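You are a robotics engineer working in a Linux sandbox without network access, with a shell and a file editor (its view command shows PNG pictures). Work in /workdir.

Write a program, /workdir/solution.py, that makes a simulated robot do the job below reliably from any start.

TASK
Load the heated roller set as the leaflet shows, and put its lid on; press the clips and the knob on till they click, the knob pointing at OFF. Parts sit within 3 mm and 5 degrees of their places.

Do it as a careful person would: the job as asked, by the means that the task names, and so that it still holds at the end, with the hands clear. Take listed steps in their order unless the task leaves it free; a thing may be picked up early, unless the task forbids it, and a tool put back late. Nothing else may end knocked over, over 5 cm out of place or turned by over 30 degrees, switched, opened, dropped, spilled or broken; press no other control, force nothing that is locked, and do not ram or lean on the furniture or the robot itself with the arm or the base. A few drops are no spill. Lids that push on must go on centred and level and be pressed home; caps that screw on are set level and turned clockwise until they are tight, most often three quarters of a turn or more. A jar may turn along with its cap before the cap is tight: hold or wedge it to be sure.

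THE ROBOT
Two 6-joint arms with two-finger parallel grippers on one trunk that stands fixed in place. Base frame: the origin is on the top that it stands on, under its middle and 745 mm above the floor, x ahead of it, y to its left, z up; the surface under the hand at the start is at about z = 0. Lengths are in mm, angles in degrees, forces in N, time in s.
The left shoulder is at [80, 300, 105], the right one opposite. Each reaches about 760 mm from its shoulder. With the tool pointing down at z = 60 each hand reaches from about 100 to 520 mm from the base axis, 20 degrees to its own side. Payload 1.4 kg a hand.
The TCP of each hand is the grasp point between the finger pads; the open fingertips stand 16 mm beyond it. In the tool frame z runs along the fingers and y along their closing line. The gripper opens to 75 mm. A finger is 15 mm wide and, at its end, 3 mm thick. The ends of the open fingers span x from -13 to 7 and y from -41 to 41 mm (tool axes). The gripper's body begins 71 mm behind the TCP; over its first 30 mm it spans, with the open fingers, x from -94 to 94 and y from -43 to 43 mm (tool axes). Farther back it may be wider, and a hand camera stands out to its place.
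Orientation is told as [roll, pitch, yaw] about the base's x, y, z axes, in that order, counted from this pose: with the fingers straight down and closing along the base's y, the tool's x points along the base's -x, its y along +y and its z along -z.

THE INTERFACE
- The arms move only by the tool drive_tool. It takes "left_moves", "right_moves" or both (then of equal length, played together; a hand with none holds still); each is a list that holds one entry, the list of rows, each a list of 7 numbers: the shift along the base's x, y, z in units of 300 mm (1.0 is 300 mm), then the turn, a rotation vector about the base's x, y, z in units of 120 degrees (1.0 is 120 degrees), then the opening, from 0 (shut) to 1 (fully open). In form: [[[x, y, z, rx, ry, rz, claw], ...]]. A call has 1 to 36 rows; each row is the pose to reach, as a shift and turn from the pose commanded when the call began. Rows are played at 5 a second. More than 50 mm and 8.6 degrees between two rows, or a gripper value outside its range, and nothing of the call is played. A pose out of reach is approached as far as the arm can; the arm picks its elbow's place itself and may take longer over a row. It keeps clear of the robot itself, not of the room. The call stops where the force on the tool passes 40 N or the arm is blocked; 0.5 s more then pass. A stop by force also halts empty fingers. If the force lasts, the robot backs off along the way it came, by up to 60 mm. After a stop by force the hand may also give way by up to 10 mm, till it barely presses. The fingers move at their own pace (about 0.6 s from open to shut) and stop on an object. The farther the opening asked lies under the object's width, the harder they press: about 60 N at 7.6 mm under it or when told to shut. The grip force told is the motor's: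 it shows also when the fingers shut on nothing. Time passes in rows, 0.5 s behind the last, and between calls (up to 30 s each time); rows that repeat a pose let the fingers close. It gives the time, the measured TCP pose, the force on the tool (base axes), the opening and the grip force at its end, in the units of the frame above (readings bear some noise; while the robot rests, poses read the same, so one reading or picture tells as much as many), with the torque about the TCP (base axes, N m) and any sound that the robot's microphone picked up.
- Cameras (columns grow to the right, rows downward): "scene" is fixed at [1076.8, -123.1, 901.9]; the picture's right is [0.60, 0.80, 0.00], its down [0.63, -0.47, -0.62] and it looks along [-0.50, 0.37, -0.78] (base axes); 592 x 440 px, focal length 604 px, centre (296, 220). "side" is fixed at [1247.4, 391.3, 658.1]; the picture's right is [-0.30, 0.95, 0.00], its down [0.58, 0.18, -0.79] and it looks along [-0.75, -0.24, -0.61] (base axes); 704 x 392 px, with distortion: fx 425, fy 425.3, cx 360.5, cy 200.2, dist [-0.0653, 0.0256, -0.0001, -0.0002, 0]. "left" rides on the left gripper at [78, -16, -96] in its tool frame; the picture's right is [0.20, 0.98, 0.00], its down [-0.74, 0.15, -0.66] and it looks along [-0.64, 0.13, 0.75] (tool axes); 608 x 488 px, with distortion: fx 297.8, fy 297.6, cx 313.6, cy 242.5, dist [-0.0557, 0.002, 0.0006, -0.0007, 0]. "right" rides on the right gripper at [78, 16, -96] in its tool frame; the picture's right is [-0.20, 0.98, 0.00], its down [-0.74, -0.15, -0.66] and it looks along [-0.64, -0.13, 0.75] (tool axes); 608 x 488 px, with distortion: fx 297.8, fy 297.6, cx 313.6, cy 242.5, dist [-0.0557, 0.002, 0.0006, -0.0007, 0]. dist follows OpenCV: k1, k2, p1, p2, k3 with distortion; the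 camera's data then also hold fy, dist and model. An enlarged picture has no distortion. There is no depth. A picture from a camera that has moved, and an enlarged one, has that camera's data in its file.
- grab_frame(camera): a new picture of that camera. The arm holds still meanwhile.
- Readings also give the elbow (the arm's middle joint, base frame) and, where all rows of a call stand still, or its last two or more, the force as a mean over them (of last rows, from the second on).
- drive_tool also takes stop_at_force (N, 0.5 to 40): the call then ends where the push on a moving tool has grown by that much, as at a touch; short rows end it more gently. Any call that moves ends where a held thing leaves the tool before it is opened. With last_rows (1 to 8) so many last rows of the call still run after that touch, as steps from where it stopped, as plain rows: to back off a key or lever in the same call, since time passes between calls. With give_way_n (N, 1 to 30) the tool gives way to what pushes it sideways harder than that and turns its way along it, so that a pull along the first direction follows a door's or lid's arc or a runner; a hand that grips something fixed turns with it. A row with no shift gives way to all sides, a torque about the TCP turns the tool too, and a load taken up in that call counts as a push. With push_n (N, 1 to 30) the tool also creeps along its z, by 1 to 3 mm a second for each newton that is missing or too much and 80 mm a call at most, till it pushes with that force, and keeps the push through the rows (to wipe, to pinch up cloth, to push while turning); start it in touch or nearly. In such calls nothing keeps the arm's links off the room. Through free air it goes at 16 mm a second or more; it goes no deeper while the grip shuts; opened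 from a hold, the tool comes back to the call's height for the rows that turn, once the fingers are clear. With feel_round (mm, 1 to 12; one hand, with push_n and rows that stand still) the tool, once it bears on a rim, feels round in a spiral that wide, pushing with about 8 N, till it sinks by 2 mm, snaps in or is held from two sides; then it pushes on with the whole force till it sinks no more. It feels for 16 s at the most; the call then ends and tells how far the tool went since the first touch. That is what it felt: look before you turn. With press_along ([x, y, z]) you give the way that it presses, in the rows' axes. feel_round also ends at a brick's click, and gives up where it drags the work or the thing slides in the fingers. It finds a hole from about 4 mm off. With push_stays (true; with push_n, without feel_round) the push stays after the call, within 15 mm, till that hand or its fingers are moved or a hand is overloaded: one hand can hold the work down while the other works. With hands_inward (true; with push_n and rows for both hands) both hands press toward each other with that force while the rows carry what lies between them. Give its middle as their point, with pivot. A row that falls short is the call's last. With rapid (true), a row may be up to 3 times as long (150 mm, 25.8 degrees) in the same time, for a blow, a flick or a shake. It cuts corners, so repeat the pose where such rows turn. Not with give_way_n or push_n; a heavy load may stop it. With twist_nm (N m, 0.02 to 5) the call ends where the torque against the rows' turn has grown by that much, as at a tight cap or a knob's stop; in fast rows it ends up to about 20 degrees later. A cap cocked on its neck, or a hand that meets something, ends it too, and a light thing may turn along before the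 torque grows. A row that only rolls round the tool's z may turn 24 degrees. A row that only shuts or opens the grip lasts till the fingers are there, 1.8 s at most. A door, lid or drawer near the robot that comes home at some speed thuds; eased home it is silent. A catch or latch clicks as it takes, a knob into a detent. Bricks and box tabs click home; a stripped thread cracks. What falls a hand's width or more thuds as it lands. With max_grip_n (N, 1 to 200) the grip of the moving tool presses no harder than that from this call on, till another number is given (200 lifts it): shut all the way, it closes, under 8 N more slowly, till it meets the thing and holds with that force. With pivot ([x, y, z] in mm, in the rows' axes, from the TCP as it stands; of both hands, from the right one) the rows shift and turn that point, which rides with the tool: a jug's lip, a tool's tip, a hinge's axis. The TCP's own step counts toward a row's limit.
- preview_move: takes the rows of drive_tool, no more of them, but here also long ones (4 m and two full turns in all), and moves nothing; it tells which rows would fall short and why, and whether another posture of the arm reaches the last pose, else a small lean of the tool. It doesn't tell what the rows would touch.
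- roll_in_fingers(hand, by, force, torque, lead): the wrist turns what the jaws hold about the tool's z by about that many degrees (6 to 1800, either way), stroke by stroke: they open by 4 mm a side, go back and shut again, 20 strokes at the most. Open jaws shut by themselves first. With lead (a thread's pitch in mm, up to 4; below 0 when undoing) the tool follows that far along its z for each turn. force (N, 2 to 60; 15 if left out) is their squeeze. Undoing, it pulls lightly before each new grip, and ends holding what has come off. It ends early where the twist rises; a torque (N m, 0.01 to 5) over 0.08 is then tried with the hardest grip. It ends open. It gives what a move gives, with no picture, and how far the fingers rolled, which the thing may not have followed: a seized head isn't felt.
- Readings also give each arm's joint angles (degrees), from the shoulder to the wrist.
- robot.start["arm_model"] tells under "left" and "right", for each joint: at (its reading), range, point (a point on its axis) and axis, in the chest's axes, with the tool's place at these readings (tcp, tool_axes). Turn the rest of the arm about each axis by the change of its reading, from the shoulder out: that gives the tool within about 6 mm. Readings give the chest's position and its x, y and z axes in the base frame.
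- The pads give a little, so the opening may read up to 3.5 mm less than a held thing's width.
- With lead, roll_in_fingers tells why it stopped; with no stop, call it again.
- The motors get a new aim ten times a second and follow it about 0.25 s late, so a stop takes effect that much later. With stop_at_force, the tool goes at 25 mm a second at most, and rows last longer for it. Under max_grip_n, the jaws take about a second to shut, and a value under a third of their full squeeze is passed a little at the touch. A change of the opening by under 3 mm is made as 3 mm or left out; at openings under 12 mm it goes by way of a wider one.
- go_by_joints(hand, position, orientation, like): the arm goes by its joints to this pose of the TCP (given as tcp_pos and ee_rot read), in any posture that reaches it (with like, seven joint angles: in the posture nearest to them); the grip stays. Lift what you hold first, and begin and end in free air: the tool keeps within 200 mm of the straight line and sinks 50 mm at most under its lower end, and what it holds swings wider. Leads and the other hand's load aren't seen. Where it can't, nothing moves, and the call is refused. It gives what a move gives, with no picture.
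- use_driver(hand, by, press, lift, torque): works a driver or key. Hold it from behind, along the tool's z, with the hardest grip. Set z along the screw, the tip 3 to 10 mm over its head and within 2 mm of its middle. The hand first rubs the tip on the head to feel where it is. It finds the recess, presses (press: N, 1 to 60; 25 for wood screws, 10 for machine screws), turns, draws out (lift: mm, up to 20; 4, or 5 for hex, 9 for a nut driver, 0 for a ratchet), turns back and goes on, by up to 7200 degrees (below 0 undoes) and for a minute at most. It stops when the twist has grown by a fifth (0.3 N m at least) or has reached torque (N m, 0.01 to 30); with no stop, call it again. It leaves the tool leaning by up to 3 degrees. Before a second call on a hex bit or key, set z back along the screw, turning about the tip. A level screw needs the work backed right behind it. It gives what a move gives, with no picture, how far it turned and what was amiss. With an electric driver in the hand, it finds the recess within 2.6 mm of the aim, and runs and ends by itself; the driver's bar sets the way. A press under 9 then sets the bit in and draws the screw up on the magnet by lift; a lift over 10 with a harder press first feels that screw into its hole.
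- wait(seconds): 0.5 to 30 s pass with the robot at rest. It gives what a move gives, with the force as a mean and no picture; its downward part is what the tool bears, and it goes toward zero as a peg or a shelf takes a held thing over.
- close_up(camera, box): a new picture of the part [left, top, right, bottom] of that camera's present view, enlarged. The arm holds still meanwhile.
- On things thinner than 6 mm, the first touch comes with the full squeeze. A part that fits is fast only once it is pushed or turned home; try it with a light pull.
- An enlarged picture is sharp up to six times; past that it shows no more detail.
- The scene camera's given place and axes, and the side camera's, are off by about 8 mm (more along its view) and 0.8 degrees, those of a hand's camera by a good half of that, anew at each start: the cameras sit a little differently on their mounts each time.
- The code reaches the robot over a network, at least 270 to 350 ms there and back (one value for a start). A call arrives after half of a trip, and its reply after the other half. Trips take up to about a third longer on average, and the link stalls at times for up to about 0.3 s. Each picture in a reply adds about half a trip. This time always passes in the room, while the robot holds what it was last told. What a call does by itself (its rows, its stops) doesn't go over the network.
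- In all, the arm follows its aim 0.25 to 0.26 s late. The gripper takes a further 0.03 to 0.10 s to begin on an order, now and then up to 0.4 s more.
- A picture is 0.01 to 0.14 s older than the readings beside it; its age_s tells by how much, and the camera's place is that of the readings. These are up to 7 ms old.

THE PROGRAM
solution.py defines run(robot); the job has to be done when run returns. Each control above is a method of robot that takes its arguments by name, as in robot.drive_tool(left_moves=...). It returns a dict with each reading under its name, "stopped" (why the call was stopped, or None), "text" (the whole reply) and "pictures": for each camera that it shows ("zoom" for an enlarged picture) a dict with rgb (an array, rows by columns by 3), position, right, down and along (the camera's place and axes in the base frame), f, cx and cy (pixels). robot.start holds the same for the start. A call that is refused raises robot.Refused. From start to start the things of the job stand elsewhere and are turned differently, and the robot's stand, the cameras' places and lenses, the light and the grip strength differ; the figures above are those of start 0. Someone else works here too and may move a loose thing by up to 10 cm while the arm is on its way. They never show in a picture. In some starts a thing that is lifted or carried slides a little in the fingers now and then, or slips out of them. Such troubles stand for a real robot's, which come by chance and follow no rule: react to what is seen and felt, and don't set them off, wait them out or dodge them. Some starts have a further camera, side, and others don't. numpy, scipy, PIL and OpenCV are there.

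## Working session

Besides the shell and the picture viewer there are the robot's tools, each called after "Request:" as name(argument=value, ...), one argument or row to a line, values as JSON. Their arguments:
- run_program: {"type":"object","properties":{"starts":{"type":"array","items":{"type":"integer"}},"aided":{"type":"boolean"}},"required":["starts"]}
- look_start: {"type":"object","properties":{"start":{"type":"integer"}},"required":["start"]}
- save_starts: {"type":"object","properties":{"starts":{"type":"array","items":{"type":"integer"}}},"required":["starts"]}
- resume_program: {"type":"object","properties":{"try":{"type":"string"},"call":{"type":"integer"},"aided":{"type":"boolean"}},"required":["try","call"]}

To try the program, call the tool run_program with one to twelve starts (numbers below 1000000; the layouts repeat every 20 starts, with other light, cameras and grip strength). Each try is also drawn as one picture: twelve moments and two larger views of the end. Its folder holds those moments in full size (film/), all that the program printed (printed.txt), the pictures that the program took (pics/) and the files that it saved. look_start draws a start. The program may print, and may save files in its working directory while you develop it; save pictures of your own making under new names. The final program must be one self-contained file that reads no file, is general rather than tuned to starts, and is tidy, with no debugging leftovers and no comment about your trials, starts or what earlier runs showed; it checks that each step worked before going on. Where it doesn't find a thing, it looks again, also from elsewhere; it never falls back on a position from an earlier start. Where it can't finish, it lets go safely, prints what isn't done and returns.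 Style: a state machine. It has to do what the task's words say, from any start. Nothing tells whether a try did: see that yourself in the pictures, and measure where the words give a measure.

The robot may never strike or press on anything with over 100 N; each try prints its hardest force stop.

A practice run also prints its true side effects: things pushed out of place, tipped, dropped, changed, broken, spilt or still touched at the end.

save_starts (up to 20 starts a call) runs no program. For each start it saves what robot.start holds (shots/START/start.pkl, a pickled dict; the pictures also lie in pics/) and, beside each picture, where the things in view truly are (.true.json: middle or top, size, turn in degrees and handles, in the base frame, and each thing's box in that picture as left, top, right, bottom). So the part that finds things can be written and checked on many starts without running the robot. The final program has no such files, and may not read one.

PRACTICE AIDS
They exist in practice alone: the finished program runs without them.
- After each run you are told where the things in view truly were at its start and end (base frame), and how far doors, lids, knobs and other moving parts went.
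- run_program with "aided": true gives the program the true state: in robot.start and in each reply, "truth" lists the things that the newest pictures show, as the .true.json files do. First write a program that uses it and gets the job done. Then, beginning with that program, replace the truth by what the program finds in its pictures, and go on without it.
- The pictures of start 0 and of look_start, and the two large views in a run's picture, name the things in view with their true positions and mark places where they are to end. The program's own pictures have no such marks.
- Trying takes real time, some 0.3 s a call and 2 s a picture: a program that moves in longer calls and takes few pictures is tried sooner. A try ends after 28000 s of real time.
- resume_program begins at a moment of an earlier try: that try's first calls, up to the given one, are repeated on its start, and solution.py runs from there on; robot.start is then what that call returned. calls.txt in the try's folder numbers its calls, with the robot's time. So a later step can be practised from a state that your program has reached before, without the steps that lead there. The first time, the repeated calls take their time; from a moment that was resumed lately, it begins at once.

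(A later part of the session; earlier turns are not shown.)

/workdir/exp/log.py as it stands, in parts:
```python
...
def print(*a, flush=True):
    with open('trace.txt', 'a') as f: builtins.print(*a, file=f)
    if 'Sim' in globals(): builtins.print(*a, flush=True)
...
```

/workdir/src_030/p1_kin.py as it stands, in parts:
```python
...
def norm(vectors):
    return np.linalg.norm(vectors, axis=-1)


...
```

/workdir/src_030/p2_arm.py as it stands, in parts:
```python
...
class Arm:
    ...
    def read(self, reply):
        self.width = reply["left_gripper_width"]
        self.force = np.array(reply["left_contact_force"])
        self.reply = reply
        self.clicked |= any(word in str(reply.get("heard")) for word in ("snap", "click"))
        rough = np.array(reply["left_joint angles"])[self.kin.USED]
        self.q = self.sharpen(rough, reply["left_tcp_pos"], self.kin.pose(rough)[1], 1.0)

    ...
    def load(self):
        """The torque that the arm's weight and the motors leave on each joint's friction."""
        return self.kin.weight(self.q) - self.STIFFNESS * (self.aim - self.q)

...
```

Request:
run_program(
  starts=[51,54,57,60,61,63,65,66,68,69,75,78],
  aided=true,
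)

```text
start 51: the program ran to its end; ended at 1129 s after 559 calls; force stops 0; side effects: none; picture: runs/030_start51/film.png
truly, at the start (base frame, mm): roller heater middle [552.0, 132.0, 53.0], turned 178.0 degrees; large roller middle [351.0, 277.0, 40.0], turned 178.0 degrees; large roller middle [283.0, 213.0, 40.0], turned 178.0 degrees; large roller middle [215.0, 149.0, 40.0], turned 178.0 degrees; roller lid middle [828.0, 164.0, 57.0], turned -92.0 degrees; large roller middle [345.0, 79.0, 40.0], turned 178.0 degrees; medium roller middle [285.0, 279.0, 40.0], turned 178.0 degrees; medium roller middle [217.0, 215.0, 40.0], turned 178.0 degrees; medium roller middle [347.0, 145.0, 40.0], turned 178.0 degrees; medium roller middle [279.0, 81.0, 40.0], turned 178.0 degrees; small roller middle [219.0, 280.0, 40.0], turned 178.0 degrees; small roller middle [349.0, 211.0, 40.0], turned 178.0 degrees; small roller middle [281.0, 147.0, 40.0], turned 178.0 degrees; small roller middle [213.0, 83.0, 40.0], turned 178.0 degrees; roller clip middle [676.0, 273.0, 27.0], turned -177.0 degrees; roller clip middle [616.0, 275.0, 27.0], turned 170.0 degrees
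truly, at the end (base frame, mm): roller heater middle [552.0, 132.0, 53.0], turned 178.0 degrees; large roller middle [667.0, 77.0, 82.0], turned -166.0 degrees; large roller middle [614.0, 78.0, 82.0], turned 151.0 degrees; large roller middle [562.0, 79.0, 82.0], turned -124.0 degrees; roller lid middle [589.0, 131.0, 99.0], turned -2.0 degrees; large roller middle [510.0, 81.0, 82.0], turned 144.0 degrees; medium roller middle [563.0, 131.0, 82.0], turned 146.0 degrees; medium roller middle [667.0, 129.0, 82.0], turned 120.0 degrees; medium roller middle [512.0, 133.0, 82.0], turned 174.0 degrees; medium roller middle [616.0, 130.0, 82.0], turned -114.0 degrees; small roller middle [513.0, 185.0, 82.0], turned 136.0 degrees; small roller middle [669.0, 181.0, 82.0], turned 166.0 degrees; small roller middle [617.0, 182.0, 82.0], turned -160.0 degrees; small roller middle [565.0, 183.0, 82.0], turned -141.0 degrees; roller clip middle [435.0, 165.0, 69.0], turned 180.0 degrees; roller clip middle [434.0, 131.0, 69.0], turned 179.0 degrees
t 1128.4 troubles ['the arm was stopped: stopped in row 7 (left ', 'left 0']

start 54: the program ran to its end; ended at 1249 s after 626 calls; force stops 0; side effects: none; picture: runs/030_start54/film.png
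truly, at the start (base frame, mm): roller heater middle [550.0, 142.0, 53.0], turned 180.0 degrees; large roller middle [345.0, 282.0, 40.0], turned -180.0 degrees; large roller middle [279.0, 216.0, 40.0], turned 180.0 degrees; large roller middle [213.0, 150.0, 40.0], turned 180.0 degrees; roller lid middle [825.0, 182.0, 57.0], turned -90.0 degrees; large roller middle [345.0, 84.0, 40.0], turned 180.0 degrees; medium roller middle [279.0, 282.0, 40.0], turned -180.0 degrees; medium roller middle [213.0, 216.0, 40.0], turned 180.0 degrees; medium roller middle [345.0, 150.0, 40.0], turned 180.0 degrees; medium roller middle [279.0, 84.0, 40.0], turned 180.0 degrees; small roller middle [213.0, 282.0, 40.0], turned -180.0 degrees; small roller middle [345.0, 216.0, 40.0], turned 180.0 degrees; small roller middle [279.0, 150.0, 40.0], turned 180.0 degrees; small roller middle [213.0, 84.0, 40.0], turned 180.0 degrees; roller clip middle [670.0, 287.0, 27.0], turned -175.0 degrees; roller clip middle [610.0, 287.0, 27.0], turned 172.0 degrees
truly, at the end (base frame, mm): roller heater middle [546.0, 130.0, 53.0], turned 179.0 degrees; large roller middle [506.0, 78.0, 82.0], turned 76.0 degrees; large roller middle [662.0, 76.0, 82.0], turned -149.0 degrees; large roller middle [558.0, 78.0, 82.0], turned -126.0 degrees; roller lid middle [583.0, 130.0, 99.0], turned -1.0 degrees; large roller middle [610.0, 77.0, 82.0], turned 150.0 degrees; medium roller middle [559.0, 130.0, 82.0], turned 152.0 degrees; medium roller middle [663.0, 128.0, 82.0], turned 121.0 degrees; medium roller middle [507.0, 131.0, 82.0], turned -173.0 degrees; medium roller middle [611.0, 129.0, 82.0], turned -123.0 degrees; small roller middle [508.0, 183.0, 82.0], turned 119.0 degrees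; small roller middle [611.0, 181.0, 82.0], turned 174.0 degrees; small roller middle [559.0, 182.0, 82.0], turned -158.0 degrees; small roller middle [663.0, 181.0, 82.0], turned -157.0 degrees; roller clip middle [429.0, 162.0, 69.0], turned 179.0 degrees; roller clip middle [428.0, 128.0, 69.0], turned -180.0 degrees
t 1248.8 troubles ['the heater is not where it was', 'the arm was stopped: stopped in row 8 (left ', 'a finger landed on the clip', 'left 0']

start 57: the program ran to its end; ended at 1020 s after 513 calls; force stops 0; side effects: none; picture: runs/030_start57/film.png
truly, at the start (base frame, mm): roller heater middle [550.0, 142.0, 53.0], turned 180.0 degrees; large roller middle [345.0, 282.0, 40.0], turned -180.0 degrees; large roller middle [279.0, 216.0, 40.0], turned 180.0 degrees; large roller middle [213.0, 150.0, 40.0], turned 180.0 degrees; roller lid middle [825.0, 182.0, 57.0], turned -90.0 degrees; large roller middle [345.0, 84.0, 40.0], turned 180.0 degrees; medium roller middle [279.0, 282.0, 40.0], turned -180.0 degrees; medium roller middle [213.0, 216.0, 40.0], turned 180.0 degrees; medium roller middle [345.0, 150.0, 40.0], turned 180.0 degrees; medium roller middle [279.0, 84.0, 40.0], turned 180.0 degrees; small roller middle [213.0, 282.0, 40.0], turned -180.0 degrees; small roller middle [345.0, 216.0, 40.0], turned 180.0 degrees; small roller middle [279.0, 150.0, 40.0], turned 180.0 degrees; small roller middle [213.0, 84.0, 40.0], turned 180.0 degrees; roller clip middle [670.0, 287.0, 27.0], turned -175.0 degrees; roller clip middle [610.0, 287.0, 27.0], turned 172.0 degrees
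truly, at the end (base frame, mm): roller heater middle [550.0, 142.0, 53.0], turned -180.0 degrees; large roller middle [666.0, 90.0, 82.0], turned -127.0 degrees; large roller middle [562.0, 89.0, 82.0], turned 149.0 degrees; large roller middle [509.0, 90.0, 82.0], turned -128.0 degrees; roller lid middle [587.0, 141.0, 99.0], turned 0.0 degrees; large roller middle [614.0, 90.0, 82.0], turned 154.0 degrees; medium roller middle [666.0, 142.0, 82.0], turned -117.0 degrees; medium roller middle [510.0, 141.0, 82.0], turned -103.0 degrees; medium roller middle [562.0, 142.0, 82.0], turned -141.0 degrees; medium roller middle [614.0, 142.0, 82.0], turned 149.0 degrees; small roller middle [510.0, 194.0, 82.0], turned 104.0 degrees; small roller middle [562.0, 194.0, 82.0], turned -167.0 degrees; small roller middle [666.0, 194.0, 82.0], turned -174.0 degrees; small roller middle [614.0, 194.0, 82.0], turned -126.0 degrees; roller clip middle [432.0, 172.0, 69.0], turned -179.0 degrees; roller clip middle [432.0, 138.0, 69.0], turned -180.0 degrees
t 1020.2 troubles ['things are not where they were', 'left 0']

start 60: the program ran to its end; ended at 1035 s after 522 calls; force stops 0; side effects: none; picture: runs/030_start60/film.png
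truly, at the start (base frame, mm): roller heater middle [552.0, 121.0, 53.0], turned -179.0 degrees; large roller middle [345.0, 258.0, 40.0], turned -179.0 degrees; large roller middle [280.0, 191.0, 40.0], turned -179.0 degrees; large roller middle [215.0, 124.0, 40.0], turned -179.0 degrees; roller lid middle [827.0, 166.0, 57.0], turned -89.0 degrees; large roller middle [348.0, 60.0, 40.0], turned -179.0 degrees; medium roller middle [279.0, 257.0, 40.0], turned -179.0 degrees; medium roller middle [214.0, 190.0, 40.0], turned -179.0 degrees; medium roller middle [347.0, 126.0, 40.0], turned -179.0 degrees; medium roller middle [282.0, 59.0, 40.0], turned -179.0 degrees; small roller middle [213.0, 256.0, 40.0], turned -179.0 degrees; small roller middle [346.0, 192.0, 40.0], turned -179.0 degrees; small roller middle [281.0, 125.0, 40.0], turned -179.0 degrees; small roller middle [217.0, 58.0, 40.0], turned -179.0 degrees; roller clip middle [670.0, 268.0, 27.0], turned -174.0 degrees; roller clip middle [610.0, 267.0, 27.0], turned 173.0 degrees
truly, at the end (base frame, mm): roller heater middle [552.0, 121.0, 53.0], turned -179.0 degrees; large roller middle [670.0, 71.0, 82.0], turned -129.0 degrees; large roller middle [617.0, 70.0, 82.0], turned 151.0 degrees; large roller middle [513.0, 69.0, 82.0], turned -123.0 degrees; roller lid middle [590.0, 122.0, 99.0], turned 1.0 degrees; large roller middle [565.0, 70.0, 82.0], turned 138.0 degrees; medium roller middle [668.0, 123.0, 82.0], turned -119.0 degrees; medium roller middle [512.0, 121.0, 82.0], turned -106.0 degrees; medium roller middle [617.0, 122.0, 82.0], turned -128.0 degrees; medium roller middle [564.0, 122.0, 82.0], turned 147.0 degrees; small roller middle [511.0, 172.0, 82.0], turned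 101.0 degrees; small roller middle [563.0, 173.0, 82.0], turned -173.0 degrees; small roller middle [616.0, 174.0, 82.0], turned -147.0 degrees; small roller middle [667.0, 175.0, 82.0], turned -137.0 degrees; roller clip middle [434.0, 149.0, 69.0], turned -179.0 degrees; roller clip middle [435.0, 115.0, 69.0], turned -178.0 degrees
t 1035.2 troubles ['left 0']

start 61: the program ran to its end; ended at 1174 s after 585 calls; force stops 0; side effects: none; picture: runs/030_start61/film.png
truly, at the start (base frame, mm): roller heater middle [553.0, 137.0, 53.0], turned 180.0 degrees; large roller middle [349.0, 278.0, 40.0], turned 180.0 degrees; large roller middle [283.0, 213.0, 40.0], turned 180.0 degrees; large roller middle [216.0, 147.0, 40.0], turned 180.0 degrees; roller lid middle [829.0, 175.0, 57.0], turned -90.0 degrees; large roller middle [348.0, 80.0, 40.0], turned 180.0 degrees; medium roller middle [283.0, 279.0, 40.0], turned 180.0 degrees; medium roller middle [217.0, 213.0, 40.0], turned 180.0 degrees; medium roller middle [348.0, 146.0, 40.0], turned 180.0 degrees; medium roller middle [282.0, 81.0, 40.0], turned 180.0 degrees; small roller middle [217.0, 279.0, 40.0], turned 180.0 degrees; small roller middle [349.0, 212.0, 40.0], turned 180.0 degrees; small roller middle [282.0, 147.0, 40.0], turned 180.0 degrees; small roller middle [216.0, 81.0, 40.0], turned 180.0 degrees; roller clip middle [674.0, 281.0, 27.0], turned -175.0 degrees; roller clip middle [614.0, 281.0, 27.0], turned 172.0 degrees
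truly, at the end (base frame, mm): roller heater middle [553.0, 137.0, 53.0], turned 180.0 degrees; large roller middle [668.0, 84.0, 82.0], turned -145.0 degrees; large roller middle [617.0, 84.0, 82.0], turned 146.0 degrees; large roller middle [512.0, 85.0, 82.0], turned -114.0 degrees; roller lid middle [591.0, 136.0, 99.0], turned -1.0 degrees; large roller middle [565.0, 85.0, 82.0], turned 133.0 degrees; medium roller middle [565.0, 137.0, 82.0], turned 145.0 degrees; medium roller middle [669.0, 137.0, 82.0], turned 123.0 degrees; medium roller middle [513.0, 137.0, 82.0], turned 179.0 degrees; medium roller middle [617.0, 136.0, 82.0], turned -106.0 degrees; small roller middle [514.0, 189.0, 82.0], turned 111.0 degrees; small roller middle [670.0, 188.0, 82.0], turned 167.0 degrees; small roller middle [566.0, 189.0, 82.0], turned -159.0 degrees; small roller middle [618.0, 188.0, 82.0], turned -144.0 degrees; roller clip middle [435.0, 168.0, 69.0], turned -180.0 degrees; roller clip middle [435.0, 134.0, 69.0], turned 179.0 degrees
t 1173.8 troubles ['the hand does not come to its place', 'a finger landed on the clip', 'left 0']

start 63: the program ran to its end; ended at 1021 s after 525 calls; force stops 0; side effects: none; picture: runs/030_start63/film.png
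truly, at the start (base frame, mm): roller heater middle [549.0, 124.0, 53.0], turned -179.0 degrees; large roller middle [342.0, 260.0, 40.0], turned -179.0 degrees; large roller middle [277.0, 193.0, 40.0], turned -179.0 degrees; large roller middle [212.0, 126.0, 40.0], turned -179.0 degrees; roller lid middle [823.0, 168.0, 57.0], turned -89.0 degrees; large roller middle [345.0, 62.0, 40.0], turned -179.0 degrees; medium roller middle [276.0, 259.0, 40.0], turned -179.0 degrees; medium roller middle [211.0, 192.0, 40.0], turned -179.0 degrees; medium roller middle [344.0, 128.0, 40.0], turned -179.0 degrees; medium roller middle [279.0, 61.0, 40.0], turned -179.0 degrees; small roller middle [210.0, 258.0, 40.0], turned -179.0 degrees; small roller middle [343.0, 194.0, 40.0], turned -179.0 degrees; small roller middle [278.0, 127.0, 40.0], turned -179.0 degrees; small roller middle [213.0, 60.0, 40.0], turned -179.0 degrees; roller clip middle [666.0, 271.0, 27.0], turned -174.0 degrees; roller clip middle [606.0, 270.0, 27.0], turned 173.0 degrees
truly, at the end (base frame, mm): roller heater middle [549.0, 124.0, 53.0], turned -179.0 degrees; large roller middle [666.0, 73.0, 82.0], turned -179.0 degrees; large roller middle [511.0, 71.0, 82.0], turned 124.0 degrees; large roller middle [614.0, 73.0, 82.0], turned -118.0 degrees; roller lid middle [586.0, 124.0, 99.0], turned 1.0 degrees; large roller middle [562.0, 72.0, 82.0], turned 141.0 degrees; medium roller middle [665.0, 126.0, 82.0], turned -120.0 degrees; medium roller middle [509.0, 123.0, 82.0], turned -114.0 degrees; medium roller middle [613.0, 125.0, 82.0], turned -119.0 degrees; medium roller middle [561.0, 124.0, 82.0], turned 147.0 degrees; small roller middle [508.0, 175.0, 82.0], turned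 -117.0 degrees; small roller middle [560.0, 176.0, 82.0], turned -176.0 degrees; small roller middle [664.0, 178.0, 82.0], turned -168.0 degrees; small roller middle [612.0, 176.0, 82.0], turned -140.0 degrees; roller clip middle [431.0, 152.0, 69.0], turned -178.0 degrees; roller clip middle [431.0, 118.0, 69.0], turned -180.0 degrees
t 1020.6 troubles ['left 0']

start 65: the program ran to its end; ended at 1033 s after 478 calls; force stops 0; side effects: none; picture: runs/030_start65/film.png
truly, at the start (base frame, mm): roller heater middle [544.0, 125.0, 53.0], turned 179.0 degrees; large roller middle [341.0, 268.0, 40.0], turned 179.0 degrees; large roller middle [274.0, 203.0, 40.0], turned 179.0 degrees; large roller middle [208.0, 138.0, 40.0], turned 179.0 degrees; roller lid middle [820.0, 162.0, 57.0], turned -91.0 degrees; large roller middle [339.0, 70.0, 40.0], turned 179.0 degrees; medium roller middle [275.0, 269.0, 40.0], turned 179.0 degrees; medium roller middle [208.0, 204.0, 40.0], turned 179.0 degrees; medium roller middle [339.0, 136.0, 40.0], turned 179.0 degrees; medium roller middle [273.0, 71.0, 40.0], turned 179.0 degrees; small roller middle [209.0, 270.0, 40.0], turned 179.0 degrees; small roller middle [340.0, 202.0, 40.0], turned 179.0 degrees; small roller middle [274.0, 137.0, 40.0], turned 179.0 degrees; small roller middle [207.0, 72.0, 40.0], turned 179.0 degrees; roller clip middle [666.0, 269.0, 27.0], turned -176.0 degrees; roller clip middle [606.0, 269.0, 27.0], turned 171.0 degrees
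truly, at the end (base frame, mm): roller heater middle [544.0, 125.0, 53.0], turned 179.0 degrees; large roller middle [660.0, 71.0, 82.0], turned 160.0 degrees; large roller middle [608.0, 72.0, 82.0], turned 135.0 degrees; large roller middle [503.0, 74.0, 82.0], turned 104.0 degrees; roller lid middle [790.0, 243.0, 57.0], turned -91.0 degrees; large roller middle [556.0, 73.0, 82.0], turned 148.0 degrees; medium roller middle [661.0, 124.0, 82.0], turned -119.0 degrees; medium roller middle [556.0, 125.0, 82.0], turned -118.0 degrees; medium roller middle [351.0, 179.0, 22.0], turned 138.0 degrees; medium roller middle [608.0, 124.0, 82.0], turned 140.0 degrees; small roller middle [209.0, 270.0, 40.0], turned 179.0 degrees; small roller middle [340.0, 202.0, 40.0], turned 179.0 degrees; small roller middle [274.0, 137.0, 40.0], turned 179.0 degrees; small roller middle [207.0, 72.0, 40.0], turned 179.0 degrees; roller clip middle [666.0, 269.0, 27.0], turned -176.0 degrees; roller clip middle [606.0, 269.0, 27.0], turned 171.0 degrees
t 1032.5 troubles ['the arm was stopped: stopped in row 6 (left ', 'the medium roller is out of reach', 'the medium roller is out of reach', 'the medium roller is out of reach', 'the medium roller is out of reach', 'the medium roller is out of reach', 'the medium roller is out of reach', 'the medium roller is out of reach', 'the medium roller is out of reach', 'the medium roller is out of reach', 'the medium roller is out of reach', 'the medium roller is out of reach', 'left 11']

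start 66: the program ran to its end; ended at 1061 s after 531 calls; force stops 0; side effects: none; picture: runs/030_start66/film.png
truly, at the start (base frame, mm): roller heater middle [546.0, 123.0, 53.0], turned 178.0 degrees; large roller middle [346.0, 269.0, 40.0], turned 178.0 degrees; large roller middle [278.0, 206.0, 40.0], turned 178.0 degrees; large roller middle [210.0, 142.0, 40.0], turned 178.0 degrees; roller lid middle [822.0, 154.0, 57.0], turned -92.0 degrees; large roller middle [339.0, 72.0, 40.0], turned 178.0 degrees; medium roller middle [280.0, 272.0, 40.0], turned 178.0 degrees; medium roller middle [212.0, 208.0, 40.0], turned 178.0 degrees; medium roller middle [341.0, 137.0, 40.0], turned 178.0 degrees; medium roller middle [273.0, 74.0, 40.0], turned 178.0 degrees; small roller middle [214.0, 274.0, 40.0], turned 178.0 degrees; small roller middle [344.0, 203.0, 40.0], turned 178.0 degrees; small roller middle [276.0, 140.0, 40.0], turned 178.0 degrees; small roller middle [207.0, 76.0, 40.0], turned 178.0 degrees; roller clip middle [671.0, 264.0, 27.0], turned -177.0 degrees; roller clip middle [611.0, 266.0, 27.0], turned 170.0 degrees
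truly, at the end (base frame, mm): roller heater middle [546.0, 123.0, 53.0], turned 178.0 degrees; large roller middle [661.0, 67.0, 82.0], turned -156.0 degrees; large roller middle [608.0, 69.0, 82.0], turned 154.0 degrees; large roller middle [504.0, 72.0, 82.0], turned 92.0 degrees; roller lid middle [583.0, 121.0, 99.0], turned -2.0 degrees; large roller middle [557.0, 70.0, 82.0], turned 139.0 degrees; medium roller middle [662.0, 119.0, 82.0], turned -129.0 degrees; medium roller middle [506.0, 124.0, 82.0], turned -130.0 degrees; medium roller middle [558.0, 122.0, 82.0], turned -130.0 degrees; medium roller middle [610.0, 120.0, 82.0], turned 145.0 degrees; small roller middle [508.0, 176.0, 82.0], turned -118.0 degrees; small roller middle [612.0, 173.0, 82.0], turned -175.0 degrees; small roller middle [664.0, 171.0, 82.0], turned -173.0 degrees; small roller middle [560.0, 174.0, 82.0], turned -130.0 degrees; roller clip middle [429.0, 157.0, 69.0], turned 178.0 degrees; roller clip middle [428.0, 123.0, 69.0], turned 179.0 degrees
t 1061.0 troubles ['things are not where they were', 'the clip is not where it was', 'left 0']

start 68: the program ran to its end; ended at 1135 s after 552 calls; force stops 0; side effects: none; picture: runs/030_start68/film.png
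truly, at the start (base frame, mm): roller heater middle [547.0, 131.0, 53.0], turned 179.0 degrees; large roller middle [344.0, 274.0, 40.0], turned 179.0 degrees; large roller middle [277.0, 209.0, 40.0], turned 179.0 degrees; large roller middle [210.0, 144.0, 40.0], turned 179.0 degrees; roller lid middle [823.0, 166.0, 57.0], turned -91.0 degrees; large roller middle [341.0, 76.0, 40.0], turned 179.0 degrees; medium roller middle [278.0, 275.0, 40.0], turned 179.0 degrees; medium roller middle [211.0, 210.0, 40.0], turned 179.0 degrees; medium roller middle [342.0, 142.0, 40.0], turned 179.0 degrees; medium roller middle [275.0, 77.0, 40.0], turned 179.0 degrees; small roller middle [212.0, 276.0, 40.0], turned 179.0 degrees; small roller middle [343.0, 208.0, 40.0], turned 179.0 degrees; small roller middle [276.0, 143.0, 40.0], turned 179.0 degrees; small roller middle [209.0, 78.0, 40.0], turned 179.0 degrees; roller clip middle [669.0, 274.0, 27.0], turned -176.0 degrees; roller clip middle [609.0, 275.0, 27.0], turned 171.0 degrees
truly, at the end (base frame, mm): roller heater middle [547.0, 131.0, 53.0], turned 179.0 degrees; large roller middle [663.0, 76.0, 82.0], turned -175.0 degrees; large roller middle [611.0, 77.0, 82.0], turned 146.0 degrees; large roller middle [506.0, 79.0, 82.0], turned -125.0 degrees; roller lid middle [584.0, 131.0, 99.0], turned -1.0 degrees; large roller middle [558.0, 79.0, 82.0], turned 134.0 degrees; medium roller middle [611.0, 130.0, 82.0], turned 141.0 degrees; medium roller middle [507.0, 132.0, 82.0], turned -123.0 degrees; medium roller middle [560.0, 131.0, 82.0], turned -121.0 degrees; medium roller middle [663.0, 128.0, 82.0], turned 156.0 degrees; small roller middle [508.0, 183.0, 82.0], turned 97.0 degrees;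 small roller middle [612.0, 182.0, 82.0], turned -176.0 degrees; small roller middle [664.0, 181.0, 82.0], turned -167.0 degrees; small roller middle [560.0, 182.0, 82.0], turned -125.0 degrees; roller clip middle [430.0, 163.0, 69.0], turned -180.0 degrees; roller clip middle [429.0, 129.0, 69.0], turned -180.0 degrees
t 1134.8 troubles ['left 0']

start 69: the program ran to its end; ended at 1108 s after 544 calls; force stops 0; side effects: none; picture: runs/030_start69/film.png
truly, at the start (base frame, mm): roller heater middle [544.0, 128.0, 53.0], turned 179.0 degrees; large roller middle [341.0, 272.0, 40.0], turned 179.0 degrees; large roller middle [274.0, 207.0, 40.0], turned 179.0 degrees; large roller middle [207.0, 142.0, 40.0], turned 179.0 degrees; roller lid middle [819.0, 163.0, 57.0], turned -91.0 degrees; large roller middle [337.0, 74.0, 40.0], turned 179.0 degrees; medium roller middle [275.0, 273.0, 40.0], turned 179.0 degrees; medium roller middle [208.0, 208.0, 40.0], turned 179.0 degrees; medium roller middle [339.0, 140.0, 40.0], turned 179.0 degrees; medium roller middle [272.0, 75.0, 40.0], turned 179.0 degrees; small roller middle [209.0, 274.0, 40.0], turned 179.0 degrees; small roller middle [340.0, 206.0, 40.0], turned 179.0 degrees; small roller middle [273.0, 141.0, 40.0], turned 179.0 degrees; small roller middle [206.0, 76.0, 40.0], turned 179.0 degrees; roller clip middle [666.0, 271.0, 27.0], turned -176.0 degrees; roller clip middle [606.0, 272.0, 27.0], turned 171.0 degrees
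truly, at the end (base frame, mm): roller heater middle [543.0, 128.0, 53.0], turned 179.0 degrees; large roller middle [659.0, 74.0, 82.0], turned -152.0 degrees; large roller middle [607.0, 75.0, 82.0], turned -113.0 degrees; large roller middle [554.0, 77.0, 82.0], turned 103.0 degrees; roller lid middle [581.0, 129.0, 99.0], turned -1.0 degrees; large roller middle [502.0, 77.0, 82.0], turned -178.0 degrees; medium roller middle [660.0, 126.0, 82.0], turned -115.0 degrees; medium roller middle [503.0, 129.0, 82.0], turned -108.0 degrees; medium roller middle [607.0, 127.0, 82.0], turned -123.0 degrees; medium roller middle [555.0, 128.0, 82.0], turned 157.0 degrees; small roller middle [504.0, 181.0, 82.0], turned 104.0 degrees; small roller middle [556.0, 181.0, 82.0], turned -166.0 degrees; small roller middle [661.0, 178.0, 82.0], turned -156.0 degrees; small roller middle [608.0, 179.0, 82.0], turned -145.0 degrees; roller clip middle [426.0, 160.0, 69.0], turned 180.0 degrees; roller clip middle [425.0, 126.0, 69.0], turned 180.0 degrees
t 1108.1 troubles ['things are not where they were', 'left 0']

start 75: the program ran to its end; ended at 1042 s after 529 calls; force stops 0; side effects: none; picture: runs/030_start75/film.png
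truly, at the start (base frame, mm): roller heater middle [550.0, 142.0, 53.0], turned 180.0 degrees; large roller middle [345.0, 282.0, 40.0], turned -180.0 degrees; large roller middle [279.0, 216.0, 40.0], turned 180.0 degrees; large roller middle [213.0, 150.0, 40.0], turned 180.0 degrees; roller lid middle [825.0, 182.0, 57.0], turned -90.0 degrees; large roller middle [345.0, 84.0, 40.0], turned 180.0 degrees; medium roller middle [279.0, 282.0, 40.0], turned -180.0 degrees; medium roller middle [213.0, 216.0, 40.0], turned 180.0 degrees; medium roller middle [345.0, 150.0, 40.0], turned 180.0 degrees; medium roller middle [279.0, 84.0, 40.0], turned 180.0 degrees; small roller middle [213.0, 282.0, 40.0], turned -180.0 degrees; small roller middle [345.0, 216.0, 40.0], turned 180.0 degrees; small roller middle [279.0, 150.0, 40.0], turned 180.0 degrees; small roller middle [213.0, 84.0, 40.0], turned 180.0 degrees; roller clip middle [670.0, 287.0, 27.0], turned -175.0 degrees; roller clip middle [610.0, 287.0, 27.0], turned 172.0 degrees
truly, at the end (base frame, mm): roller heater middle [550.0, 142.0, 53.0], turned -180.0 degrees; large roller middle [667.0, 90.0, 82.0], turned -152.0 degrees; large roller middle [562.0, 90.0, 82.0], turned 142.0 degrees; large roller middle [510.0, 90.0, 82.0], turned 101.0 degrees; roller lid middle [586.0, 142.0, 99.0], turned 0.0 degrees; large roller middle [614.0, 90.0, 82.0], turned 141.0 degrees; medium roller middle [666.0, 142.0, 82.0], turned -141.0 degrees; medium roller middle [510.0, 142.0, 82.0], turned -120.0 degrees; medium roller middle [562.0, 142.0, 82.0], turned -125.0 degrees; medium roller middle [614.0, 142.0, 82.0], turned -178.0 degrees; small roller middle [511.0, 194.0, 82.0], turned -119.0 degrees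; small roller middle [666.0, 194.0, 82.0], turned -178.0 degrees; small roller middle [614.0, 194.0, 82.0], turned -155.0 degrees; small roller middle [562.0, 195.0, 82.0], turned -136.0 degrees; roller clip middle [432.0, 172.0, 69.0], turned -180.0 degrees; roller clip middle [432.0, 138.0, 69.0], turned -180.0 degrees
t 1041.4 troubles ['the arm was stopped: stopped in row 6 (left ', 'left 0']

start 78: the program ran to its end; ended at 1106 s after 556 calls; force stops 0; side effects: none; picture: runs/030_start78/film.png
truly, at the start (base frame, mm): roller heater middle [550.0, 142.0, 53.0], turned 180.0 degrees; large roller middle [345.0, 282.0, 40.0], turned -180.0 degrees; large roller middle [279.0, 216.0, 40.0], turned 180.0 degrees; large roller middle [213.0, 150.0, 40.0], turned 180.0 degrees; roller lid middle [825.0, 182.0, 57.0], turned -90.0 degrees; large roller middle [345.0, 84.0, 40.0], turned 180.0 degrees; medium roller middle [279.0, 282.0, 40.0], turned -180.0 degrees; medium roller middle [213.0, 216.0, 40.0], turned 180.0 degrees; medium roller middle [345.0, 150.0, 40.0], turned 180.0 degrees; medium roller middle [279.0, 84.0, 40.0], turned 180.0 degrees; small roller middle [213.0, 282.0, 40.0], turned -180.0 degrees; small roller middle [345.0, 216.0, 40.0], turned 180.0 degrees; small roller middle [279.0, 150.0, 40.0], turned 180.0 degrees; small roller middle [213.0, 84.0, 40.0], turned 180.0 degrees; roller clip middle [670.0, 287.0, 27.0], turned -175.0 degrees; roller clip middle [610.0, 287.0, 27.0], turned 172.0 degrees
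truly, at the end (base frame, mm): roller heater middle [550.0, 142.0, 53.0], turned -180.0 degrees; large roller middle [666.0, 89.0, 82.0], turned 172.0 degrees; large roller middle [614.0, 90.0, 82.0], turned 145.0 degrees; large roller middle [510.0, 90.0, 82.0], turned -127.0 degrees; roller lid middle [589.0, 142.0, 99.0], turned -179.0 degrees; large roller middle [562.0, 90.0, 82.0], turned 129.0 degrees; medium roller middle [666.0, 142.0, 82.0], turned -119.0 degrees; medium roller middle [510.0, 142.0, 82.0], turned -116.0 degrees; medium roller middle [614.0, 142.0, 82.0], turned -109.0 degrees; medium roller middle [562.0, 142.0, 82.0], turned 150.0 degrees; small roller middle [510.0, 194.0, 82.0], turned 91.0 degrees; small roller middle [562.0, 193.0, 82.0], turned -177.0 degrees; small roller middle [614.0, 195.0, 82.0], turned -150.0 degrees; small roller middle [666.0, 194.0, 82.0], turned -149.0 degrees; roller clip middle [432.0, 172.0, 69.0], turned -178.0 degrees; roller clip middle [432.0, 138.0, 69.0], turned -179.0 degrees
t 1106.0 troubles ['left 0']
```

```bash
cd /workdir && ls runs/030_start65 && cat > fin.py <<'E'
import pickle,sys,glob,numpy as np
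def wrap(d,p=360): return (d+p/2)%p-p/2
for d in sorted(glob.glob('runs/%s_*'%sys.argv[1])):
    L=pickle.load(open(d+'/log.pkl','rb')); T=[l['truth'] for l in L if l.get('truth')][-1]
    H=[t for t in T if 'heater' in t['name']][0]; a=np.radians(H['yaw']-180); R=np.array([[np.cos(a),-np.sin(a)],[np.sin(a),np.cos(a)]])
    loc=lambda t:np.r_[(np.array(t['centre'][:2])-H['centre'][:2])@R,t['centre'][2]]
    seats={'large':[(-40+52*i,-52,82) for i in range(4)],'medium':[(-40+52*i,0,82) for i in range(4)],'small':[(-40+52*i,52,82) for i in range(4)],'clip':[(-118,y,69) for y in (-72,-38,-4,30)],'knob':[(-118,72,61)],'lid':[(38,0,99)]}
    out=[]
    for k,S in seats.items():
        ts=[t for t in T if k in t['name'] and 'heater' not in t['name']]
        if not ts: out.append(k+' none'); continue
        e=[min((loc(t)-s for s in np.array(S)),key=np.linalg.norm) for t in ts]
        out.append('%s n%d xy%.1f z%.1f t%.0f'%(k,len(ts),max(np.linalg.norm(x[:2]) for x in e),max(abs(x[2]) for x in e),max(t['tilt'] for t in ts))+(' yaw%.0f'%max(abs(wrap(t['yaw']-H['yaw'],180)) for t in ts) if k in('clip','knob','lid') else ''))
    print(d[9:],'|'.join(out))
E
python3 fin.py 030; grep -n "STOPPED\|SOUND.*thud\|out of reach" runs/030_start65/trace.txt | head -5
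```

```text
calls.txt
film
film.png
log.pkl
pics
printed.txt
solution.py
states.pkl
trace.txt
start51 large n4 xy1.3 z0.0 t0|medium n4 xy1.4 z0.0 t0|small n4 xy1.3 z0.0 t0|clip n2 xy1.1 z0.0 t0 yaw2|knob none|lid n1 xy1.0 z0.0 t0 yaw0
start54 large n4 xy1.1 z0.0 t0|medium n4 xy1.0 z0.0 t0|small n4 xy1.1 z0.0 t0|clip n2 xy0.5 z0.0 t0 yaw1|knob none|lid n1 xy1.2 z0.0 t0 yaw0
start57 large n4 xy1.0 z0.0 t0|medium n4 xy1.0 z0.0 t0|small n4 xy0.0 z0.0 t0|clip n2 xy0.0 z0.0 t0 yaw1|knob none|lid n1 xy1.4 z0.0 t0 yaw0
start60 large n4 xy1.1 z0.0 t0|medium n4 xy1.0 z0.0 t0|small n4 xy0.9 z0.0 t0|clip n2 xy0.9 z0.0 t0 yaw1|knob none|lid n1 xy0.3 z0.0 t0 yaw0
start61 large n4 xy1.4 z0.0 t0|medium n4 xy1.0 z0.0 t0|small n4 xy1.4 z0.0 t0|clip n2 xy1.0 z0.0 t0 yaw1|knob none|lid n1 xy1.0 z0.0 t0 yaw1
start63 large n4 xy1.1 z0.0 t0|medium n4 xy0.3 z0.0 t0|small n4 xy1.1 z0.0 t0|clip n2 xy0.5 z0.0 t0 yaw1|knob none|lid n1 xy1.2 z0.0 t0 yaw0
start65 large n4 xy0.9 z0.0 t0|medium n4 xy162.0 z60.0 t90|small n4 xy316.1 z42.0 t0|clip n2 xy264.3 z42.0 t0 yaw8|knob none|lid n1 xy239.5 z42.0 t0 yaw90
start66 large n4 xy1.0 z0.0 t0|medium n4 xy0.8 z0.0 t0|small n4 xy0.6 z0.0 t0|clip n2 xy0.2 z0.0 t0 yaw1|knob none|lid n1 xy1.2 z0.0 t0 yaw0
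start68 large n4 xy1.4 z0.0 t0|medium n4 xy1.0 z0.0 t0|small n4 xy0.8 z0.0 t0|clip n2 xy0.5 z0.0 t0 yaw1|knob none|lid n1 xy1.2 z0.0 t0 yaw0
start69 large n4 xy1.2 z0.0 t0|medium n4 xy1.0 z0.0 t0|small n4 xy1.2 z0.0 t0|clip n2 xy0.5 z0.0 t0 yaw1|knob none|lid n1 xy1.7 z0.0 t0 yaw0
start75 large n4 xy1.0 z0.0 t0|medium n4 xy0.0 z0.0 t0|small n4 xy1.0 z0.0 t0|clip n2 xy0.0 z0.0 t0 yaw0|knob none|lid n1 xy2.0 z0.0 t0 yaw0
start78 large n4 xy1.0 z0.0 t0|medium n4 xy0.0 z0.0 t0|small n4 xy1.0 z0.0 t0|clip n2 xy0.0 z0.0 t0 yaw2|knob none|lid n1 xy1.0 z0.0 t0 yaw1
175:STOPPED 200 stopped in row 6 (left hand): the held thing left the tool; the commanded pose is now the measured one
233:choose: the medium roller is out of reach
249:choose: the medium roller is out of reach
264:choose: the medium roller is out of reach
279:choose: the medium roller is out of reach
```

View /workdir/runs/030_start65/film.png

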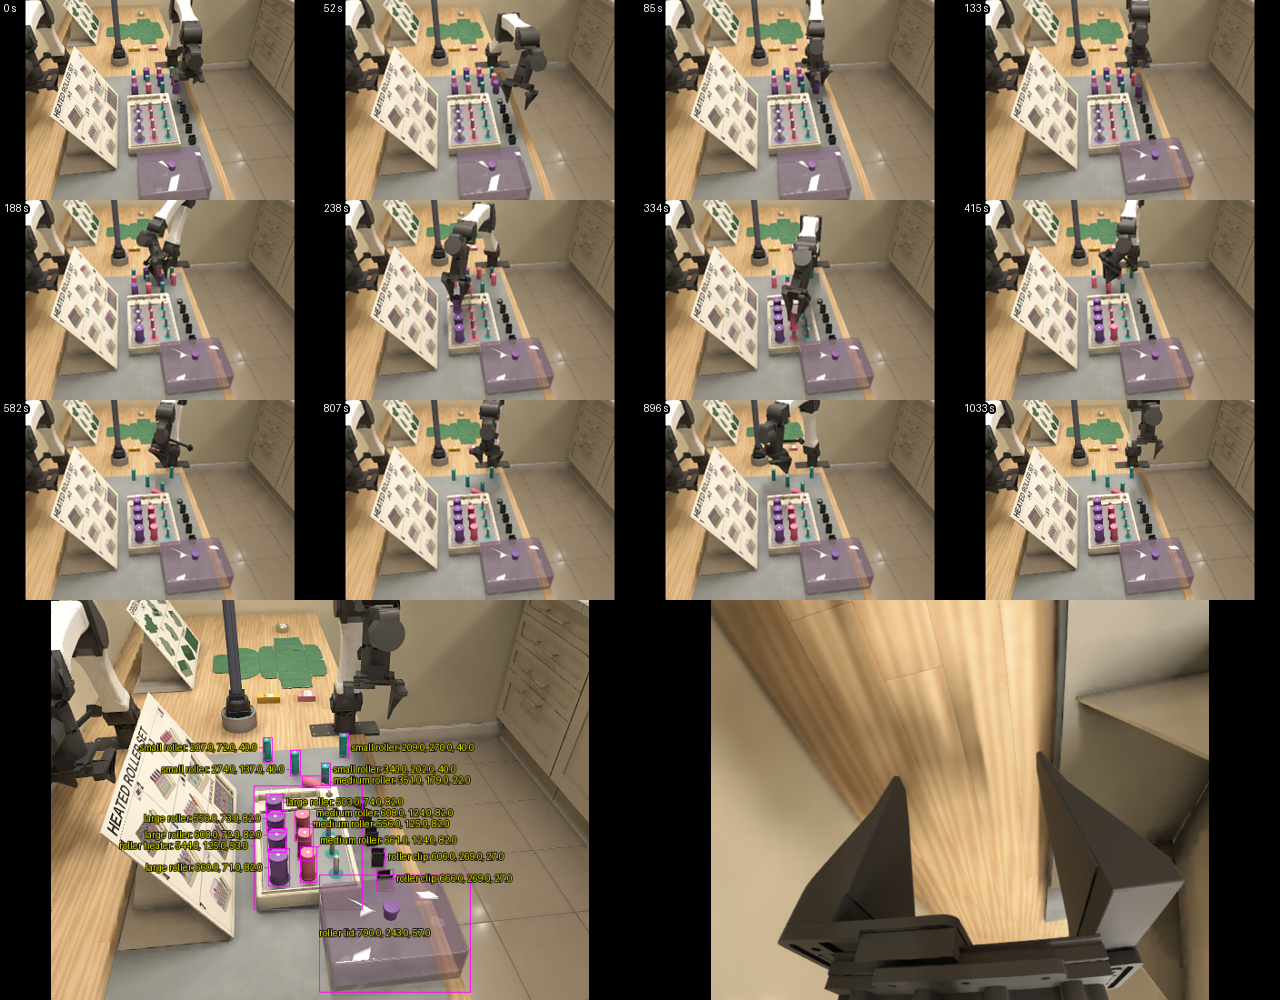

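```bash
cd /workdir && cat > k28.py <<'E'
import pickle,sys,glob,re,numpy as np
np.set_printoptions(precision=0,suppress=True,linewidth=220)
n=0
for d in sorted(glob.glob('runs/0[23]*')):
    try: L=pickle.load(open(d+'/log.pkl','rb')); tr=open(d+'/trace.txt').read()
    except Exception: continue
    n+=len(L)>400
    for m in re.finditer(r'STOPPED (\d+) (.*)',tr):
        k=int(m[1]); st=re.findall(r'\[(\d+) \d+s\] (\w+)',tr[:m.start()])[-1]
        if 'left the tool' not in m[2]: print(d[5:],k,st,m[2][:80]); continue
        pre=[l for l in L[:k] if 'things' in l][-1]['things']; 
        T0=[l['truth'] for l in L[:k] if l.get('truth')]; T1=[l['truth'] for l in L[k+3:k+8] if l.get('truth')]
        odd=[(t['name'],np.array(t['centre']),round(t['yaw']),round(t['tilt'])) for t in (T1[-1] if T1 else []) if t['tilt']>5]
        print(d[5:],k,st,m[2][8:18],'rows',len(L[k]['args']['left_moves'][0]),'tcp',np.array(L[k]['left_tcp_pos']),'w before',L[k-1]['left_gripper_width'],odd,'|',open(d+'/printed.txt').read()[-12:].strip())
print(n)
E
python3 k28.py
```

```text
025_start29 478 ('467', 'move_heater') stopped in row 7 (left hand): the arm was blocked; the commanded pose is now the
025_start31 459 ('448', 'press') stopped in row 3 (left hand): the arm was blocked; the commanded pose is now the
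025_start32 244 ('235', 'search') stopped in row 10 (left hand): the force on the tool passed its limit at 63 N (t
025_start35 461 ('460', 'grasp') stopped in row 7 (left hand): the force on the tool passed its limit at 40 N (th
025_start36 77 ('76', 'carry') in row 6 ( rows 17 tcp [342. 185. 151.] w before 31.9 [] | fingers ']
025_start36 359 ('349', 'press') stopped in row 4 (left hand): the arm was blocked (hand on something outside); t
025_start37 458 ('446', 'move_heater') stopped in row 6 (left hand): the arm was blocked; the commanded pose is now the
026_start42 58 ('57', 'carry') in row 6 ( rows 19 tcp [291. 178. 134.] w before 32.0 [('large roller', array([317., 221.,  26.]), 126, 90)] | 'left 17']
026_start44 611 ('603', 'stretch') stopped in row 8 (left hand): the force on the tool passed its limit at 40 N (th
026_start44 626 ('625', 'grasp') stopped in row 4 (left hand): the force on the tool passed its limit at 40 N (th
026_start44 685 ('683', 'grasp') stopped in row 5 (left hand): the force on the tool passed its limit at 40 N (th
026_start46 506 ('504', 'grasp') stopped in row 3 (left hand): the force on the tool passed its limit at 40 N (th
027_start34 35 ('4', 'calibrate') stopped in row 8 (left hand): the arm was blocked (hand on something outside); t
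027_start34 44 ('4', 'calibrate') stopped in row 7 (left hand): the arm was blocked (hand on something outside); t
027_start34 128 ('4', 'calibrate') stopped in row 10 (left hand): the arm was blocked; the commanded pose is now th
027_start45 34 ('4', 'calibrate') stopped in row 7 (left hand): the arm was blocked (hand on something outside); t
027_start45 43 ('4', 'calibrate') stopped in row 7 (left hand): the arm was blocked (hand on something outside); t
027_start51 33 ('4', 'calibrate') stopped in row 7 (left hand): the arm was blocked (hand on something outside); t
027_start51 43 ('4', 'calibrate') stopped in row 7 (left hand): the arm was blocked (hand on something outside); t
029_start33 86 ('85', 'carry') in row 6 ( rows 19 tcp [298. 197. 138.] w before 32.0 [] | 'left 16']
030_start51 521 ('520', 'align') in row 7 ( rows 36 tcp [243.  90. 191.] w before 26.9 [] | , 'left 0']
030_start54 64 ('63', 'hook') in row 8 ( rows 14 tcp [576. 221. 193.] w before 31.8 [] | , 'left 0']
030_start65 200 ('198', 'grasp') in row 6 ( rows 8 tcp [335. 136.  91.] w before 26.2 [('medium roller', array([351., 179.,  22.]), 138, 90)] | 'left 11']
030_start75 136 ('134', 'grasp') in row 6 ( rows 8 tcp [277. 284.  85.] w before 26.5 [] | , 'left 0']
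40
```

```bash
cd /workdir && sed -n 168,236p runs/030_start65/trace.txt | cut -c1-170
```

```text
seated medium roller True [-2.3  0.6  0.5] [0.  0.8 0. ]
[191 409s] choose
[191 409s] approach
  look #193  seen at [340.3 136.7 101.2] lean 44 heading -79
  look #195  seen at [343.3 141.1  65.1] lean 44 heading -75
    settled 2.2
[198 425s] grasp
STOPPED 200 stopped in row 6 (left hand): the held thing left the tool; the commanded pose is now the measured one
grasp: the arm was stopped: stopped in row 6 (left hand): the held thing left the tool; the commanded pose is now the measured one
[200 429s] recover
[202 433s] search
  look #206 due seen at [299.4 111.2 140.2] lean 11 heading -35
  look #208   at [290.8 241.6 146.1] lean 12 heading -35
  look #210 due seen at [213.2 119.5 146.2] lean 13 heading -55
  look #212  seen at [212.  252.  146.2] lean 13 heading -54
  look #214 due seen at [356.9  50.4 149.3] lean 32 heading -20
  look #216 due seen at [433.9 293.5 135.1] lean 21 heading -36
  look #218 due seen at [554.4 290.5 117. ] lean 42 heading -20
  look #220 due seen at [532.7 135.5 201.9] lean 43 heading -0
[220 470s] choose
[220 470s] approach
  look #222   at [275.9  75.9 103. ] lean 45 heading 10
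  look #224   at [276.6  74.9  62.6] lean 44 heading 15
    settled 1.1
[226 484s] grasp
[228 488s] carry
  look #230 due seen at [563.7 151.1 171.3] lean 44 heading -22
    fit medium roller [563.2 151.7 120.1] 1.00 0.60 moved [-1.   0.7 -0. ]
[230 494s] align
  look #232 due seen at [607.9 129.2 149.7] lean 43 heading -22
    fit medium roller [607.  129.5  98.3] 0.95 0.45 moved [ 0.3 -0.6 -0.1]
    settled 0.9
[236 505s] insert
    settled 2.3
inserted release [ 0.2 -0.4 17. ]
[238 510s] release
[240 513s] verify
  look #241 due seen at [607.9 128.7 157.5] lean 44 heading -22
    fit medium roller [606.6 130.3  51.8] 1.00 0.54 moved [-2.7  0.2  0.6]
seated medium roller True [-2.7  0.2  0.6] [-0.   0.8  0. ]
[241 513s] choose
[241 513s] approach
  look #243  seen at [207.6 209.3  99. ] lean 36 heading -80
  look #245   at [211.6 207.6  62.3] lean 36 heading -82
    settled 0.6
[246 524s] grasp
[248 528s] carry
  look #250 due seen at [528.6 139.9 170.1] lean 36 heading -20
    fit medium roller [528.8 140.4 117.2] 0.96 0.43 moved [ 0.9  0.1 -0.3]
[250 533s] align
  look #252 due seen at [555.6 130.6 149.9] lean 34 heading -20
    fit medium roller [554.4 131.4  97. ] 0.95 0.42 moved [ 0.3 -0.2 -0.1]
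    settled 0.2
[257 546s] insert
    settled 1.4
inserted release [ 0.9 -0.5 15.6]
[259 550s] release
[261 554s] verify
  look #262 due seen at [558.1 129.5 161.7] lean 36 heading -20
    fit medium roller [554.4 131.5  52.3] 0.90 0.54 moved [-3.   0.8  1.1]
seated medium roller True [-3.   0.7  1.1] [0.5 0.5 0. ]
[262 554s] choose
[262 554s] tell_ends
  look #264 due seen at [353.2 174.2 102.9] lean 15 heading 47
[265 559s] choose
choose: the medium roller is out of reach
[265 559s] recover
[267 564s] search
  look #269  seen at [320.  132.2 146.7] lean 10 heading -94
```

```bash
cd /workdir && grep -n -B22 -A12 "finger landed" runs/030_start54/trace.txt | cut -c1-150; echo ======; grep -n -B16 -A3 "does not come" runs/030_start61/trace.txt | cut -c1-150;  echo ======; grep -n -B22 -A10 "finger landed" runs/030_start61/trace.txt | cut -c1-150
```

```text
396-[399 820s] choose
397-[399 820s] approach
398-  look #401 due seen at [502.2 293.1  86.5] lean 17 heading -5
399-  look #403  seen at [500.3 291.9  39.9] lean 17 heading -0
400-    settled 1.3
401-[404 830s] grasp
402-[406 833s] carry
403-  look #408 due seen at [427.7  62.8 132.4] lean 18 heading -0
404-    fit clip [431.   62.4  99.6] 0.97 0.60 moved [ 0.1 -0.3  0.5]
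405-[409 837s] align
406-  look #411 due seen at [439.1  65.3 112.8] lean 16 heading 0
407-    fit clip [441.4  65.   80.3] 0.97 0.60 moved [-0.1  0.   0.3]
408-    settled 0.2
409-[414 846s] insert
410-    settled 1.6
411-inserted release [ 2.  -0.3  9.5]
412-[416 850s] release
413-[418 853s] press
414-  look #420 due seen at [436.8  63.3 112.6] lean 13 heading -0
415-    fit clip [441.6  65.3  49.4] 0.98 0.78 moved [ 0.6  0.3 -1.8]
416-seated clip True [ 0.6  0.3 -1.8] [ 0.2 -0.4 -0.3]
417-    settled 0.9
418:press: a finger landed on the clip
419-[423 861s] recover
420-[425 865s] verify
421-  look #426 due seen at [440.8  63.6 161.4] lean 21 heading -12
422-    fit clip [440.5  65.   51.6] 0.81 0.95 moved [-0.5  0.   0.4]
423-seated clip True [-0.5  0.   0.4] [-0.3  0.6 -0.2]
424-[426 865s] press
425-  look #428 due seen at [437.9  65.5 112.4] lean 13 heading 2
426-    fit clip [442.   65.6  49.4] 0.96 0.78 moved [ 0.8  0.5 -1.8]
427-seated clip True [ 0.8  0.5 -1.8] [ 0.  -0.2 -0.2]
428-    settled 1.1
429-SOUND 434 snap
430-pushed [ 2.3 -0.8 -0.8] [0.7 0.3 1.8] True
======
287-[294 611s] grasp
288-[296 615s] carry
289-  look #298 due seen at [497.3 189.1 172.9] lean 22 heading -11
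290-    fit small roller [496.7 189.5 121.3] 0.92 0.50 moved [0.  0.1 0.3]
291-[298 619s] align
292-  look #300 due seen at [514.9 187.1 157. ] lean 23 heading -12
293-    fit small roller [515.2 186.7 105.1] 0.73 0.30 moved [ 0.8 -0.4 -0.2]
294-    fit small roller [520.8 185.8 100.4] 0.93 0.28 moved [ 6.4 -1.3 -4.9]
295-    settled 1.0
296-[305 633s] insert
297-    settled 1.1
298-inserted align [32.1 -8.1 44.4]
299-[308 640s] align
300-  look #310 due seen at [536.7 182.8 134.8] lean 19 heading -15
301-    fit small roller [539.1 181.1  77.9] 0.82 0.34 moved [ 0.4 -0.1 -0.1]
302-    settled 21.8
303:align: the hand does not come to its place
304-[317 656s] recover
305-[318 659s] carry
306-[318 659s] set_down
======
361-[381 774s] choose
362-[381 774s] approach
363-  look #383 due seen at [551.  282.5  79.2] lean 16 heading 3
364-  look #385  seen at [548.3 278.5  40.7] lean 16 heading 5
365-    settled 0.5
366-[387 788s] grasp
367-[389 792s] carry
368-  look #391 due seen at [420.4  94.9 128.5] lean 16 heading -3
369-    fit clip [425.   95.3  94.8] 1.00 0.62 moved [ 0.4  0.2 -1. ]
370-[392 797s] align
371-  look #394  seen at [431.2  98.6 113.6] lean 14 heading -1
372-    fit clip [434.3  98.9  79.9] 1.00 0.62 moved [-0.  -0.1  0.2]
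373-    settled 0.8
374-[400 812s] insert
375-    settled 1.1
376-inserted release [ 1.4 -0.6  8.1]
377-[402 816s] release
378-[404 820s] press
379-  look #406 due seen at [430.7  98.5 115.8] lean 13 heading -1
380-    fit clip [434.4  98.   49.4] 0.94 0.88 moved [ 0.7  0.6 -1.8]
381-seated clip True [ 0.7  0.6 -1.8] [ 0.6 -1.2  0.1]
382-    settled 1.1
383:press: a finger landed on the clip
384-[410 830s] recover
385-[412 833s] verify
386-  look #413 due seen at [426.7  97.4 153.8] lean 14 heading 1
387-    fit clip [433.7  97.6  47.7] 0.80 0.75 moved [ 0.1  0.2 -3.5]
388-seated clip True [ 0.1  0.2 -3.5] [-1.   0.5 -2.9]
389-[413 833s] press
390-  look #415 due seen at [430.6  95.9 114.7] lean 13 heading -2
391-    fit clip [433.9  97.9  49.2] 1.00 0.87 moved [ 0.2  0.6 -2. ]
392-seated clip True [ 0.2  0.6 -2. ] [ 0.3 -0.5 -1.2]
393-    settled 0.7
```

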